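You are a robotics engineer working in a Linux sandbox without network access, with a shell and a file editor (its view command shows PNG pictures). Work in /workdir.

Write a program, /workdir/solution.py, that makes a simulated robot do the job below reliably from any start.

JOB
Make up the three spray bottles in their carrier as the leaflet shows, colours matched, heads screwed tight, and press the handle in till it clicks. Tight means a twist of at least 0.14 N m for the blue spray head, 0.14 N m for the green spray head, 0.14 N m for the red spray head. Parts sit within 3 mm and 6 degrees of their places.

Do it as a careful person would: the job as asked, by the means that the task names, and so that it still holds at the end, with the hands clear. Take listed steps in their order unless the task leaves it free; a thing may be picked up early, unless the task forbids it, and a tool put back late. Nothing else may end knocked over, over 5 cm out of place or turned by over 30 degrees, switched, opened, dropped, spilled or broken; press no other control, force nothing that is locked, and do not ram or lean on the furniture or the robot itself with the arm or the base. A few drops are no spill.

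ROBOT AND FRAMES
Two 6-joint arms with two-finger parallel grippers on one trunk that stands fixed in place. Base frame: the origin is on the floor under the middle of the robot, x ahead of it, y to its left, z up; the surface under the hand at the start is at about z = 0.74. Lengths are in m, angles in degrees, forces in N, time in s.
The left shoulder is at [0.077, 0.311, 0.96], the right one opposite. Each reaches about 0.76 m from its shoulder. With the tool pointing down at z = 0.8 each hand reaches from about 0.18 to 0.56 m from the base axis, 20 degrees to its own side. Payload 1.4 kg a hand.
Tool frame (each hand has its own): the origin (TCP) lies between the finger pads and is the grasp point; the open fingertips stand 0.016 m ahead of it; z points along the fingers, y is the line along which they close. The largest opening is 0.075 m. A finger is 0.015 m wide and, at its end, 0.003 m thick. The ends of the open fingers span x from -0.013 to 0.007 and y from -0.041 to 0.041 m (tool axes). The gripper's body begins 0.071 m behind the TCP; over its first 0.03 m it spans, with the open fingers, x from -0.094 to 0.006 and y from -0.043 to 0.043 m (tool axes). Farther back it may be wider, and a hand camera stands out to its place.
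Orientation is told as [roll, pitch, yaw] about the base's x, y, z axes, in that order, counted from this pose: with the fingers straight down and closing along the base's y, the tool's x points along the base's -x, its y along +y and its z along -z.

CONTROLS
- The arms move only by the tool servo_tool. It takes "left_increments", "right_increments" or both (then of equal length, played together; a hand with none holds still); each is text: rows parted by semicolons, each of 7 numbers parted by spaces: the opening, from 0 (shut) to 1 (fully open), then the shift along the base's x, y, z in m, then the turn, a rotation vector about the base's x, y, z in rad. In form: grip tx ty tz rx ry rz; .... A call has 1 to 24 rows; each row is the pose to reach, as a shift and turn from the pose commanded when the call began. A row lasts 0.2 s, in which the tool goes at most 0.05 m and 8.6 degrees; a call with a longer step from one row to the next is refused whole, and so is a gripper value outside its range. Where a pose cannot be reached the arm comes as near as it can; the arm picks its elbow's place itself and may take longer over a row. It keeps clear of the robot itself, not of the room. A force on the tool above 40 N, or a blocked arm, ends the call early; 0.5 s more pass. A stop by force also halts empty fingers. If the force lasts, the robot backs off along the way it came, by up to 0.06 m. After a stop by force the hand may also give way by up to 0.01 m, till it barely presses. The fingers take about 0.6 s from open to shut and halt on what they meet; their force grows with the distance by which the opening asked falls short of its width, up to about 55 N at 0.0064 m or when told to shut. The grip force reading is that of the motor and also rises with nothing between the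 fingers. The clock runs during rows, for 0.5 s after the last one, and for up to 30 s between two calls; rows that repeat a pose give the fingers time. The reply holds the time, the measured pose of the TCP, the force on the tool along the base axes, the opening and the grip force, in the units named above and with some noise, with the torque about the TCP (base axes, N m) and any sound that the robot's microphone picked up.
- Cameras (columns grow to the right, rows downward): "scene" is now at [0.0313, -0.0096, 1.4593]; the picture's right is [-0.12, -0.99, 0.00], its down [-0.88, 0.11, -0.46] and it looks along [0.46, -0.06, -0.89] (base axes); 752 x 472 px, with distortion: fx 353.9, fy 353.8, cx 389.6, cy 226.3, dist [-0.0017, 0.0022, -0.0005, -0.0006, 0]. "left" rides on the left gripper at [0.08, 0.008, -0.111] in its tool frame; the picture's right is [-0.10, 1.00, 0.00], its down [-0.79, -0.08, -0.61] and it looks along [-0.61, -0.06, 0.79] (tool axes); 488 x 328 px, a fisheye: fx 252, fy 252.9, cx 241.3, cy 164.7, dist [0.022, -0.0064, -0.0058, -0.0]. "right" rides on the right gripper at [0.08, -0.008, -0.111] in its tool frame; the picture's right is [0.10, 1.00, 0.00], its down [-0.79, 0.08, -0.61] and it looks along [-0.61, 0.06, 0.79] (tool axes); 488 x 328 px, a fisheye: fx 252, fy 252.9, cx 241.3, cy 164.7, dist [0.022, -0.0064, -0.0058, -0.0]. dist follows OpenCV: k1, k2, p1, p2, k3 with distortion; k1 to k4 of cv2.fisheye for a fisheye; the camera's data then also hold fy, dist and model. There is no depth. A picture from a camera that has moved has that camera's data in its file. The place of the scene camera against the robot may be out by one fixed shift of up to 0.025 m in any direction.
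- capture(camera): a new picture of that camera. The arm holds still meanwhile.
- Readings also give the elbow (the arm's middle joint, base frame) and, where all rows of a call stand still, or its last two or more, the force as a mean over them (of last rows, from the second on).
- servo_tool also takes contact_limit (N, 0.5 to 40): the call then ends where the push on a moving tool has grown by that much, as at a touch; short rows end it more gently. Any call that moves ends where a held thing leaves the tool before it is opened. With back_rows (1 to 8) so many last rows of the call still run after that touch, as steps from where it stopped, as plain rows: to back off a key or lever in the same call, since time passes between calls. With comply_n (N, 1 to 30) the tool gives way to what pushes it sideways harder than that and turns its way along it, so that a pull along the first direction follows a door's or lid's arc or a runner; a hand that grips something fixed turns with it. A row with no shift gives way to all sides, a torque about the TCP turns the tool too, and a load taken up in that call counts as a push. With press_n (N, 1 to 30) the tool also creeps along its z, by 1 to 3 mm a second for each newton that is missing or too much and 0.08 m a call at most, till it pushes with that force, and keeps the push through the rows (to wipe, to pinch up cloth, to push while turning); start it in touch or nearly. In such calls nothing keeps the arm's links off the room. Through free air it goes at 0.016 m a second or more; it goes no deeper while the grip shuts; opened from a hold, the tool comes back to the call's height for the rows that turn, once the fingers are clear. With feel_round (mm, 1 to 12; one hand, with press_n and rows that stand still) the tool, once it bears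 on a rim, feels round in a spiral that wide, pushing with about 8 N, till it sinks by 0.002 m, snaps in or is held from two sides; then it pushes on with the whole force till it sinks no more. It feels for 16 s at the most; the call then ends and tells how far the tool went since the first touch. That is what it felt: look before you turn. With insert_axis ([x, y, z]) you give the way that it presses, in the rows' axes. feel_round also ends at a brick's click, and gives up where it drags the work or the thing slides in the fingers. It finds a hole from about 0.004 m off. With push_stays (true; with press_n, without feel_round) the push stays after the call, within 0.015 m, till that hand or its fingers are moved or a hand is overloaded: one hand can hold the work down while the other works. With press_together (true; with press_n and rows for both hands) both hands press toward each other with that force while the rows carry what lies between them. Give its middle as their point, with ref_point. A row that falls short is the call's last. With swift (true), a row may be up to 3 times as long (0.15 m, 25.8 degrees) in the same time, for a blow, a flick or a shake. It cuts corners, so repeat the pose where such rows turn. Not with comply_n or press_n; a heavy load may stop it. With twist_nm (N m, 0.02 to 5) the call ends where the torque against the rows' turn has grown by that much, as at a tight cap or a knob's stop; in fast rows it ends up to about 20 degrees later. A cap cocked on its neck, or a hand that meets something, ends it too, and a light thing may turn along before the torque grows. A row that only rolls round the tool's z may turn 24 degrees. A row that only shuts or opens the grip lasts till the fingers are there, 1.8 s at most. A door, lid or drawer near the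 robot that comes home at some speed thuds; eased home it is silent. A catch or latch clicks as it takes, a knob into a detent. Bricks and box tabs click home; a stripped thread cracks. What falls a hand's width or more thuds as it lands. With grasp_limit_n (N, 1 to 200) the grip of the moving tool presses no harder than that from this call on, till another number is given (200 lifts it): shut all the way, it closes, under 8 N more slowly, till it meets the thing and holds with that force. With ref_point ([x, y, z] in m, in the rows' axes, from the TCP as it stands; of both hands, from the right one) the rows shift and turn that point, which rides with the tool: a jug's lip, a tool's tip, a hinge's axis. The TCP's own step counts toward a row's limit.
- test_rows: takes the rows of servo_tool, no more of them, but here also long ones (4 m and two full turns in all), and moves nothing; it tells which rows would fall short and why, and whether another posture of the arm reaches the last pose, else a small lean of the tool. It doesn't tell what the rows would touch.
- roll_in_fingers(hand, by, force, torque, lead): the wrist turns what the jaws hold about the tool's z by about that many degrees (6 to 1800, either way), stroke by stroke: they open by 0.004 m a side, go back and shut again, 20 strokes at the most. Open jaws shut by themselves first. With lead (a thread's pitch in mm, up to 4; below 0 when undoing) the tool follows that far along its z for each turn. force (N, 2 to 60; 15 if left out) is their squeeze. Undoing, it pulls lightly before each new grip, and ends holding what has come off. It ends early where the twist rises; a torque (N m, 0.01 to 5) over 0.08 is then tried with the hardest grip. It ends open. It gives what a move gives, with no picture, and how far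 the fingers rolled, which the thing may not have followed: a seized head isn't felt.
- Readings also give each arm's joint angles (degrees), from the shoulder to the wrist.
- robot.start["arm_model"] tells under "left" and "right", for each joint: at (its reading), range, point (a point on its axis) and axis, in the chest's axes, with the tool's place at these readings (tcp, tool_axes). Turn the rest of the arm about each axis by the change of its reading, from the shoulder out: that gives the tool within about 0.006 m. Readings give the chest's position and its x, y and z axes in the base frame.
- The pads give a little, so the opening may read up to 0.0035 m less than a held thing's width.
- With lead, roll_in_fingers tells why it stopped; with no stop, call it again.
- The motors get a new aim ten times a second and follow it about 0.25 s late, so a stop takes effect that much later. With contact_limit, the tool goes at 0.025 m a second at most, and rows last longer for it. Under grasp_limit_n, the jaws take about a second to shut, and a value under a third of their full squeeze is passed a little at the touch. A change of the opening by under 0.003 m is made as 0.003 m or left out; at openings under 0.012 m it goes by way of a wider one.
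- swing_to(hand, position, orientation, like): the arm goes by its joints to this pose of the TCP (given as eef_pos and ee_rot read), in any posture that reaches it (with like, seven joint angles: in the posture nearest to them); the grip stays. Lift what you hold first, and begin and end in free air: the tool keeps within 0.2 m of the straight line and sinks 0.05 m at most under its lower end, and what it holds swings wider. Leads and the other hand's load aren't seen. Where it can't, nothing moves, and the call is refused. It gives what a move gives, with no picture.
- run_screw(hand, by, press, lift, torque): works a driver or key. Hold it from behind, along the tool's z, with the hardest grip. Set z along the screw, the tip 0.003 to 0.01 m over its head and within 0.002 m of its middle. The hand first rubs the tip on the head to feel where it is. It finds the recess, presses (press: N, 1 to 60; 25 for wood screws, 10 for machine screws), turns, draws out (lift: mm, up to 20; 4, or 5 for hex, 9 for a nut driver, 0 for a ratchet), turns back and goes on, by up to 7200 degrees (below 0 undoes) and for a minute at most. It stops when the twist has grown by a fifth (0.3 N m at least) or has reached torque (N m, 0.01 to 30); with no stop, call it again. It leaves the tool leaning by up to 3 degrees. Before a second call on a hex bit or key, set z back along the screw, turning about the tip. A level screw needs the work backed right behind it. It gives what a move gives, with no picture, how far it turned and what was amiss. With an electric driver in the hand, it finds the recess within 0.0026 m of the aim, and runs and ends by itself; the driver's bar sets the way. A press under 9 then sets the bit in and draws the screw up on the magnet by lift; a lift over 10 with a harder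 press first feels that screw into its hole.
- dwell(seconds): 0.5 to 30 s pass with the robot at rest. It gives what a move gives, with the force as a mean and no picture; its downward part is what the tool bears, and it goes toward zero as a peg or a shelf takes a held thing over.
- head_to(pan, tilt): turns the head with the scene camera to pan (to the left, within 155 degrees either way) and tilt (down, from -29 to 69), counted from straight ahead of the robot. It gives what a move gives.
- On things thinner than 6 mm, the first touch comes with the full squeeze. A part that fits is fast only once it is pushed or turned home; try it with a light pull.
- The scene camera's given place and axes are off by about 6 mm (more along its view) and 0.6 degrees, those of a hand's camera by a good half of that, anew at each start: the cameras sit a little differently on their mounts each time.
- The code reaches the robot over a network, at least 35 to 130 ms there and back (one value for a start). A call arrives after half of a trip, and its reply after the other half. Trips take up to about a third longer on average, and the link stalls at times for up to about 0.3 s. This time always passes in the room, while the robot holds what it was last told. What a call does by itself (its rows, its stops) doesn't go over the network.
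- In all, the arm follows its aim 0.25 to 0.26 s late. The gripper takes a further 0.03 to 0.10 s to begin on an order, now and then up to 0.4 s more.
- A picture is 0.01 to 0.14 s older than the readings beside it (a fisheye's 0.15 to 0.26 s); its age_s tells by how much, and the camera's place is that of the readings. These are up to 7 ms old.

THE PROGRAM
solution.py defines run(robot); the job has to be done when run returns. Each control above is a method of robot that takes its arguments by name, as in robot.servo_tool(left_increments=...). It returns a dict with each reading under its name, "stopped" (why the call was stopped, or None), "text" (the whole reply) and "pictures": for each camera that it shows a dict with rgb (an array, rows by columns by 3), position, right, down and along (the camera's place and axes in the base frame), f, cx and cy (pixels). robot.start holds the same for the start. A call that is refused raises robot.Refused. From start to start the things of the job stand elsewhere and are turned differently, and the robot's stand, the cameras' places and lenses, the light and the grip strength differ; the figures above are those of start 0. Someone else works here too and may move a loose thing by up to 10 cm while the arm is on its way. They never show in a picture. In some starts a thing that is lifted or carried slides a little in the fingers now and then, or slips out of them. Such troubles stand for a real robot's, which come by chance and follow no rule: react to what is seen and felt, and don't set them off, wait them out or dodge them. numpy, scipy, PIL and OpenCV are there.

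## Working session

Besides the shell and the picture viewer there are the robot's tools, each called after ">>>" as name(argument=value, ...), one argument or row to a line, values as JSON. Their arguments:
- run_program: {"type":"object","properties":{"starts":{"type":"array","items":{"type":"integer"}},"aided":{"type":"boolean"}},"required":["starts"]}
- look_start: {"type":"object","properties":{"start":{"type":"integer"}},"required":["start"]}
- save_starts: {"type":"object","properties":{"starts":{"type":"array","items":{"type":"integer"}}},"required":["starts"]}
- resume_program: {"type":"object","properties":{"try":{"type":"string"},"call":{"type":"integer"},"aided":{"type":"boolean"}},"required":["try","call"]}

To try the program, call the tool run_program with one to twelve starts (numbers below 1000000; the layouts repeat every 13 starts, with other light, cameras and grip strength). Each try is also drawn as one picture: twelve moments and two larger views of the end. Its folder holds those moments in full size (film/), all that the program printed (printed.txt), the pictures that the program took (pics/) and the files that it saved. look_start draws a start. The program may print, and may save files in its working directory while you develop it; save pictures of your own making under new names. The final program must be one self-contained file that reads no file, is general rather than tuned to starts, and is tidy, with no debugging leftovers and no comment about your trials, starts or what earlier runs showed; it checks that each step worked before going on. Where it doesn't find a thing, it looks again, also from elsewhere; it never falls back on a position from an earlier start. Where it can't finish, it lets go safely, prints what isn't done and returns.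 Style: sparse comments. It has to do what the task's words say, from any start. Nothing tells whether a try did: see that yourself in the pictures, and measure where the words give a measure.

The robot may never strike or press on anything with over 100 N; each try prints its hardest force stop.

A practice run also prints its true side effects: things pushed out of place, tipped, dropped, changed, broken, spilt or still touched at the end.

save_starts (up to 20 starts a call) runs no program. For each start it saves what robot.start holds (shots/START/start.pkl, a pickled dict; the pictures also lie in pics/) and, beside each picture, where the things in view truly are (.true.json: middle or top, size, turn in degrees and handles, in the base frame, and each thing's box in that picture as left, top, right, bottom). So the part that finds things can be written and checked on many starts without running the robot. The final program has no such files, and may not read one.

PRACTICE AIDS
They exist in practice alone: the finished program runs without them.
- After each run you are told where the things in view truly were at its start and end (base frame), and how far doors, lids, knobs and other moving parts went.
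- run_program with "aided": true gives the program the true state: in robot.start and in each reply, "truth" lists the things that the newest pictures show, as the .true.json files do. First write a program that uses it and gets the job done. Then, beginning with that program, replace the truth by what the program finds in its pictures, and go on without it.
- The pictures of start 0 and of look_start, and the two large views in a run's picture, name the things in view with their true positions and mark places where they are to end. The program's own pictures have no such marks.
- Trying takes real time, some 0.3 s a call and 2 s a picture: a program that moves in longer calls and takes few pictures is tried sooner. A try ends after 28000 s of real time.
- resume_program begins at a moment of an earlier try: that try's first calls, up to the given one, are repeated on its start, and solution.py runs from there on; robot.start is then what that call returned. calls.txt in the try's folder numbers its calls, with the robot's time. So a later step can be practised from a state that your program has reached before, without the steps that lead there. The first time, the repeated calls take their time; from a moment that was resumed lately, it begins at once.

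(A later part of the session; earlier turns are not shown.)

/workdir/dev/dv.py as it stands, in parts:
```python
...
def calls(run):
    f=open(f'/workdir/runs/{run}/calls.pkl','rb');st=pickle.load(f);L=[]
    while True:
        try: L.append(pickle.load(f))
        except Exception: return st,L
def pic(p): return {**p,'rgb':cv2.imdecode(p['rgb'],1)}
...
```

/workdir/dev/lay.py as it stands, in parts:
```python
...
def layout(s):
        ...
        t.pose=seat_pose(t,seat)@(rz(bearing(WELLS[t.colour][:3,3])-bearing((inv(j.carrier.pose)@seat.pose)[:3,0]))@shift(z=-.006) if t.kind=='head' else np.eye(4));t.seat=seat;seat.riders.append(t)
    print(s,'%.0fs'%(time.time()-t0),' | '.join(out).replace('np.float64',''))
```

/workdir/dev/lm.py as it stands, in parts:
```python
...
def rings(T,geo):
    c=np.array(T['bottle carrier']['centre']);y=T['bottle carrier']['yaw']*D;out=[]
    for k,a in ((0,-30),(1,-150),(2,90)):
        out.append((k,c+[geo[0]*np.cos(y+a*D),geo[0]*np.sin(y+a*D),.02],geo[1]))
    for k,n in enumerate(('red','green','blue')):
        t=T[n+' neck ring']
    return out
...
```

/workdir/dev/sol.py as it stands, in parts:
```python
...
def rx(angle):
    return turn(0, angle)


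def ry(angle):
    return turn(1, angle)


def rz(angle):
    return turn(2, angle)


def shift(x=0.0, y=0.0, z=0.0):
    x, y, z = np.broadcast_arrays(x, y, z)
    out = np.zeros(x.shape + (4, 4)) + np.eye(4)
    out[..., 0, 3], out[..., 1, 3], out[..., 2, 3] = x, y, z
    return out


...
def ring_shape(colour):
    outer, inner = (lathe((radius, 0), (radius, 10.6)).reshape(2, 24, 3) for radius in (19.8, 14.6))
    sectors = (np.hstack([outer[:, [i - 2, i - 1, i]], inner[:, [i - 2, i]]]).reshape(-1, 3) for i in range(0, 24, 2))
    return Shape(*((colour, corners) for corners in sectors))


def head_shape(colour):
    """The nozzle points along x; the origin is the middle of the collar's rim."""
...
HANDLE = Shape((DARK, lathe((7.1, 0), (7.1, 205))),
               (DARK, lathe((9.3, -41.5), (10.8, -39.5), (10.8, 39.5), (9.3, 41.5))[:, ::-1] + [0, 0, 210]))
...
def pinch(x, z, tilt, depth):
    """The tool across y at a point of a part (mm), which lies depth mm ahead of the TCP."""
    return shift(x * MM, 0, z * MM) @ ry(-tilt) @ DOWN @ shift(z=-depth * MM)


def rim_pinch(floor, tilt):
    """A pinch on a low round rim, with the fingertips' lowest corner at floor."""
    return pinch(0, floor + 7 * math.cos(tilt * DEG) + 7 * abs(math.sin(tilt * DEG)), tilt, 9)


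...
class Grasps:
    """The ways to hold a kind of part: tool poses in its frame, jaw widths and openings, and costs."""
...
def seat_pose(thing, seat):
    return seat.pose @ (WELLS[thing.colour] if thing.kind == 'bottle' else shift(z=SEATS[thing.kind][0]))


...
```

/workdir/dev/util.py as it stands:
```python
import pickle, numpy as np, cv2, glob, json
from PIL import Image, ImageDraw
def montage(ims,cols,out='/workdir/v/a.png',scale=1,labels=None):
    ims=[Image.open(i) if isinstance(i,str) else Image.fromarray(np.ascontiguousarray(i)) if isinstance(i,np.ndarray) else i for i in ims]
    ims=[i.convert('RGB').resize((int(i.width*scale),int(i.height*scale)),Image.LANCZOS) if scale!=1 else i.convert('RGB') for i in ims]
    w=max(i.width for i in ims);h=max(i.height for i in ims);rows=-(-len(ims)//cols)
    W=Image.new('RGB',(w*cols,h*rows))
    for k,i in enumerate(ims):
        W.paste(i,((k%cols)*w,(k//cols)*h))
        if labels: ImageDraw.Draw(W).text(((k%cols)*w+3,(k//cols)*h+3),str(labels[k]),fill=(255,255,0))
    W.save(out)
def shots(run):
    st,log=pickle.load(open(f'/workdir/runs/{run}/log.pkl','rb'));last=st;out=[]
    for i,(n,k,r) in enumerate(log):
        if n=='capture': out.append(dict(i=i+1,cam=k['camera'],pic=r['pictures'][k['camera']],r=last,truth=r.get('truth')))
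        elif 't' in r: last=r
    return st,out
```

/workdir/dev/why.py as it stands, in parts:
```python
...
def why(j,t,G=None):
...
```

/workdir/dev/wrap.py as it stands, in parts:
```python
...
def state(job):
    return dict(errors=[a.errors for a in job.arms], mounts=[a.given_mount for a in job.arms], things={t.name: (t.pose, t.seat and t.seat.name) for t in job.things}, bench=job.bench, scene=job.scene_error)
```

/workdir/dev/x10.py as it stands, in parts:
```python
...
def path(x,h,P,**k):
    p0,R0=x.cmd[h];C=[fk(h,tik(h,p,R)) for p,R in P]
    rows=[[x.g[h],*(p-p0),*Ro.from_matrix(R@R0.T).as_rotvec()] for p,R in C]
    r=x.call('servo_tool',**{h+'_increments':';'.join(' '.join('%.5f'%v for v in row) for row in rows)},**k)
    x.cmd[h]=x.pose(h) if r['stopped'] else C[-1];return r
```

View /workdir/v/a.png

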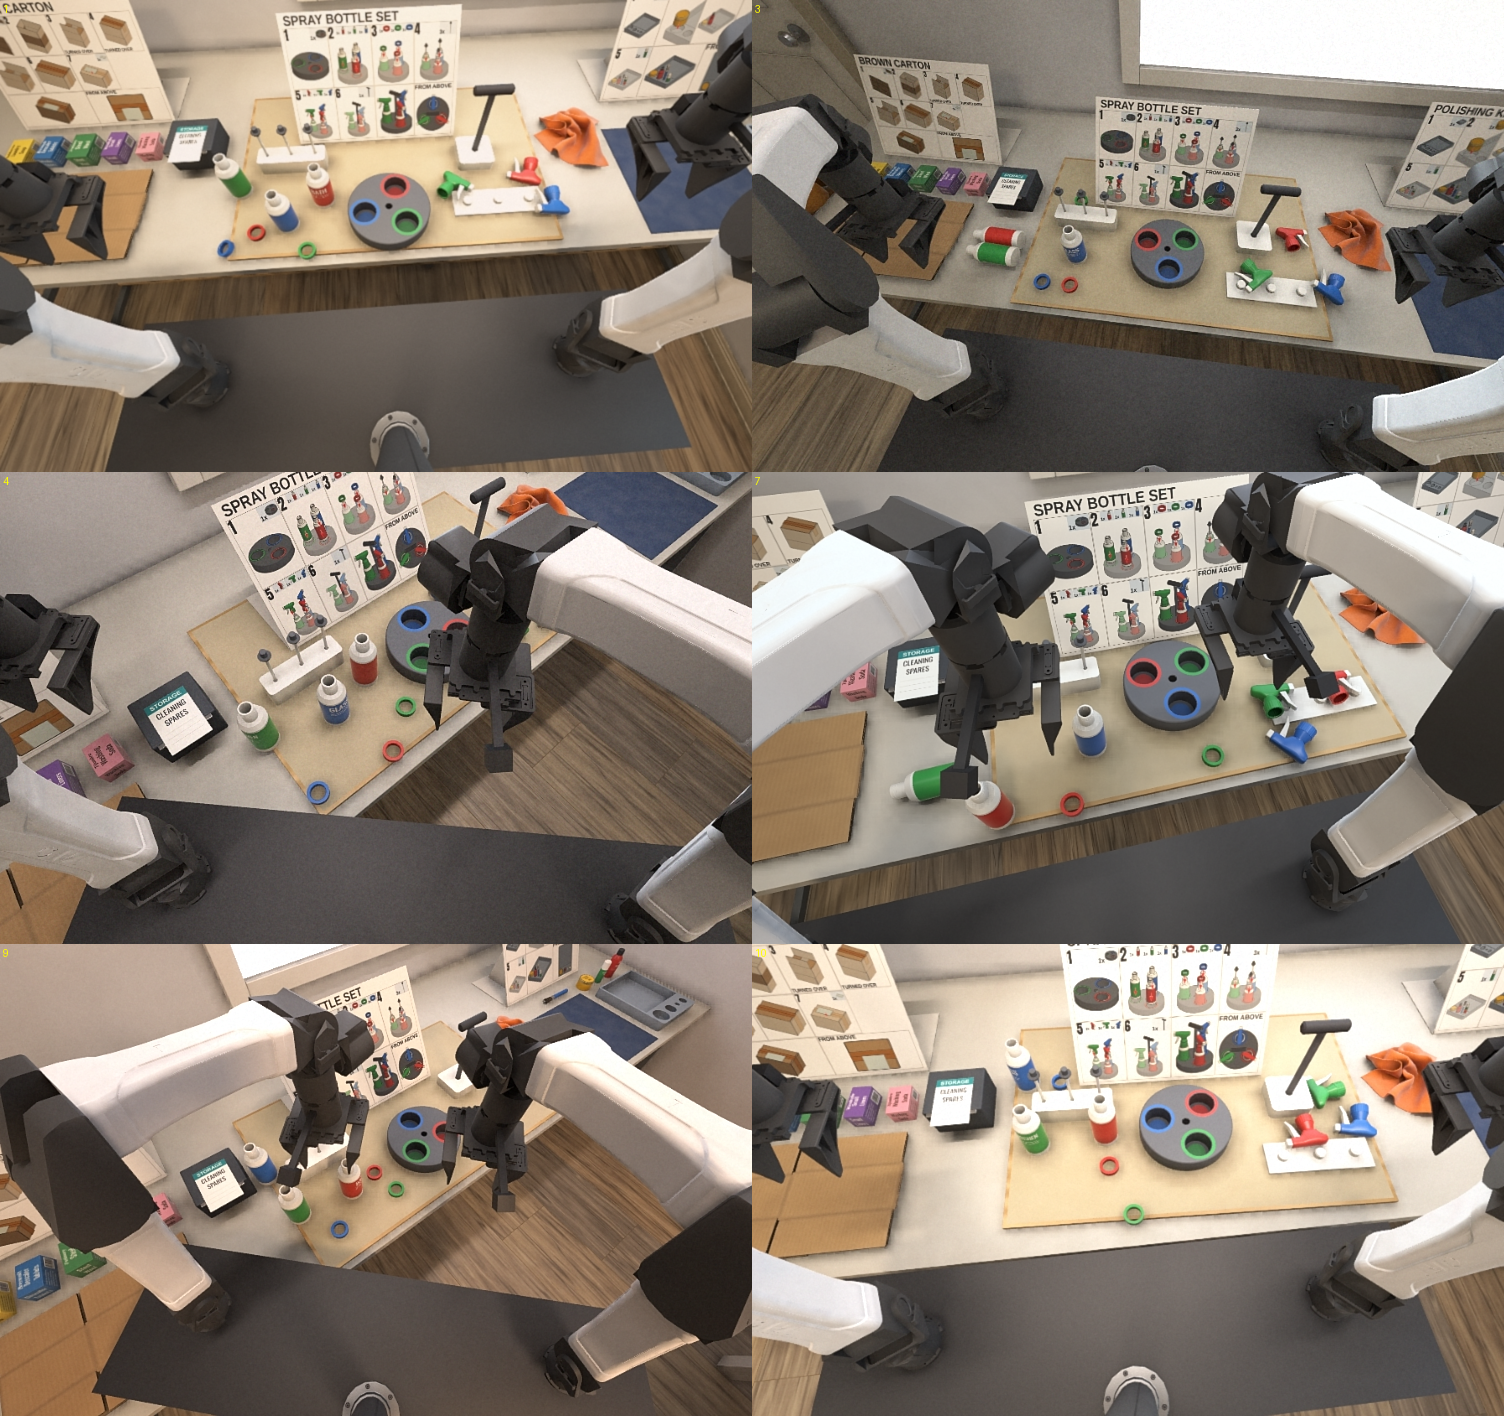

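```bash
cd /workdir; export OMP_NUM_THREADS=1; cat > dev/why2.py <<'E'
from why import *
import sol
rng=np.random.default_rng(0)
U=lambda a,b:rng.uniform(a,b)
def ring():
    for _ in range(1500):
        t=U(-70,70);r=U(-20,20)
        yield rz(U(0,360))@shift(0,.0165,.005)@rx(r)@shift(z=-.005)@rim_pinch(2.5+abs(r)/8,t),7,5,0
def head():
    for _ in range(1500):
        yield rz(U(0,360))@pinch(0,U(7,11),U(-180,180),U(5,11)),33,5,0
        yield rz(U(0,360))@pinch(0,29,U(-180,180),U(3,11)),26,7,0
        f=rng.choice([-90,90])
        yield shift(.045,0,.055)@rx(f)@pinch(0,0,U(-180,180),U(6,12)),17,6,0
        yield shift(-.024,0,.0545)@ry(-8)@rx(f)@pinch(0,0,U(-180,180),U(6,12)),19,7,0
        yield shift(0,0,.0328)@rx(f)@pinch(0,0,U(-180,180),U(0,10)),66,4.5,0
def handle():
    for _ in range(3000):
        yield rz(U(0,360))@pinch(0,U(100,190),U(45,135),U(0,8)),14,8,0
        yield rz(rng.choice([0,180]))@shift(z=.21)@rx(U(-90,90))@pinch(U(-25,25),0,U(-90,90),U(0,8)),21,8,0
G={'ring':Grasps(ring_shape(0),ring(),False),'head':Grasps(head_shape(0),head(),False),'handle':Grasps(HANDLE,handle(),False)}
print({k:len(g.poses) for k,g in G.items()})
for s,n in [(0,'green ring'),(1,'green head'),(3,'green ring'),(4,'blue head'),(4,'handle'),(7,'red head'),(9,'blue head'),(10,'blue ring'),(10,'red head')]:
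    j=layout(s);t=[t for t in j.things if t.name==n][0]
    for b in j.bottles.values(): b.pose=seat_pose(b,j.carrier)
    if t.kind!='ring':
        for b in j.tubes+list(j.rings.values()): b.pose=None
    if t.kind=='handle':
        for b in j.heads.values(): b.pose=None
    j.arms=j.arms[:1] if t.kind=='ring' else j.arms[1:]
    print(s,end=' ');why(j,t,G[t.kind])
E
python dev/why2.py | sed 's/np.float64//g'
```

```text
{'ring': 446, 'head': 2799, 'handle': 2822}
0 green ring [0.623 0.241 0.754] yaw 153 bench [0.101 0.301 0.005] [(0.566)]
   left gap 2.5 board free 32 w7 t29 z [ 0.46 -0.16 -0.88] y [ 0.28  0.96 -0.02] [  3.  62.  61.  29.  82. -11.]
1 green head [ 0.469 -0.178  0.766] yaw -131 bench [-0.109 -0.149  0.017] [(0.427)]
   right gap 5.5 board free 30 w66 t-90 z [-0.01  0.17 -0.98] y [-0.75  0.65  0.12] [ 16.  53.  74.  50.  80. -32.]
3 green ring [0.595 0.276 0.754] yaw -166 bench [0.073 0.286 0.005] [(0.536)]
   left gap 1.9 board free 1 w7 t20 z [ 0.23 -0.26 -0.94] y [ 0.36  0.92 -0.16] [ -3.  73.  36.  58.  74. -21.]
   left gap 1.9 board free 16 w7 t26 z [ 0.29 -0.32 -0.9 ] y [ 0.38  0.9  -0.2 ] [ -4.  68.  48.  48.  70. -22.]
4 blue head [ 0.702 -0.064  0.763] yaw 44 bench [-0.034 -0.128  0.014] [(0.684)]
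   right gap -19.4 red bottle free 22 w33 t112 z [ 0.62  0.22 -0.75] y [0.61 0.46 0.64] [18. 72. 50. 16. 89. 75.]
4 handle [ 0.787 -0.11   0.864] yaw 134 bench [-0.005 -0.22   0.115] [(0.751)]
   right gap 20.0 trunk free 26 w21 t-86 z [ 0.79  0.61 -0.07] y [-0.05 -0.05 -1.  ] [ 14.  65.  59. -30.  66. -92.]
7 red head [ 0.392 -0.516  0.772] yaw -90 bench [-0.135 -0.292  0.023] [(0.396)]
   right gap 8.8 rack free 14 w17 t90 z [-0.21 -0.12 -0.97] y [ 0.98 -0.   -0.21] [-35.  59.  63.  64. 103.  55.]
9 blue head [ 0.72  -0.15   0.763] yaw 180 bench [-0.069 -0.205  0.014] [(0.677)]
   right gap -4.0 rack free 17 w17 t-90 z [ 0.61  0.11 -0.78] y [0.   0.99 0.14] [11. 71. 47. 23. 90. 13.]
10 blue ring [0.592 0.115 0.754] yaw -18 bench [0.08  0.284 0.005] [(0.563)]
   left gap 2.1 board free 32 w7 t33 z [ 0.36 -0.42 -0.84] y [ 0.56  0.81 -0.17] [ 13.  62.  61.  29.  71. -14.]
10 red head [ 0.394 -0.393  0.767] yaw 91 bench [-0.1   -0.23   0.018] [(0.347)]
   right gap 3.0 board free 31 w33 t-43 z [ 0.68  0.14 -0.72] y [-0.    0.98  0.19] [-26.  25. 139. -21.  64. -13.]
```

```bash
cd /workdir; export OMP_NUM_THREADS=1; ls runs | tail -8; cat > /tmp/t.py <<'E'
import sys;sys.path.insert(0,'/workdir/dev')
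from dv import *
st,L=calls('022_start4');S=pickle.load(open('/workdir/runs/022_start4/state.pkl','rb'))
print(S['things']['blue head'],S['errors'])
caps=[r for n,k,r in L if n=='capture' and k['camera']=='scene']
print([t for t in caps[-1]['truth'] if 'blue spray head' in t['name']])
im=pic(caps[-1]['pictures']['scene'])['rgb']
a=cv2.imread('/workdir/shots/4/pics/000_scene.png')[...,::-1];b=cv2.imread('/workdir/shots/7/pics/000_scene.png')[...,::-1]
montage([cv2.resize(im[60:360,200:600],None,fx=2,fy=2,interpolation=cv2.INTER_CUBIC),cv2.resize(a[120:320,400:600],None,fx=3,fy=3,interpolation=cv2.INTER_CUBIC)],2)
E
python /tmp/t.py
```

```text
018_start2
019_start2
020_start2
021_start2
022_start0
022_start3
022_start4
022_start7
(array([[ 0.75 ,  0.118, -0.651,  0.709],
       [ 0.661, -0.102,  0.743, -0.101],
       [ 0.022, -0.988, -0.154,  0.769],
       [ 0.   ,  0.   ,  0.   ,  1.   ]]), None) [array([-0.352,  0.521,  0.496,  0.023, -1.708,  0.501, -0.001, -0.002,  0.005, -0.001, -0.003, -0.01 , -0.001,  0.002,  0.001]), array([-0.366,  0.02 ,  0.441, -0.655, -0.202,  2.435, -0.008, -0.007,  0.003,  0.001, -0.001,  0.005, -0.005,  0.003,  0.002])]
[{'name': 'blue spray head', 'centre': [0.702, -0.064, 0.763], 'size': [0.084, 0.034, 0.068], 'yaw': -136.0, 'tilt': 98, 'foot_top_z': [0.74, 0.787]}]
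```

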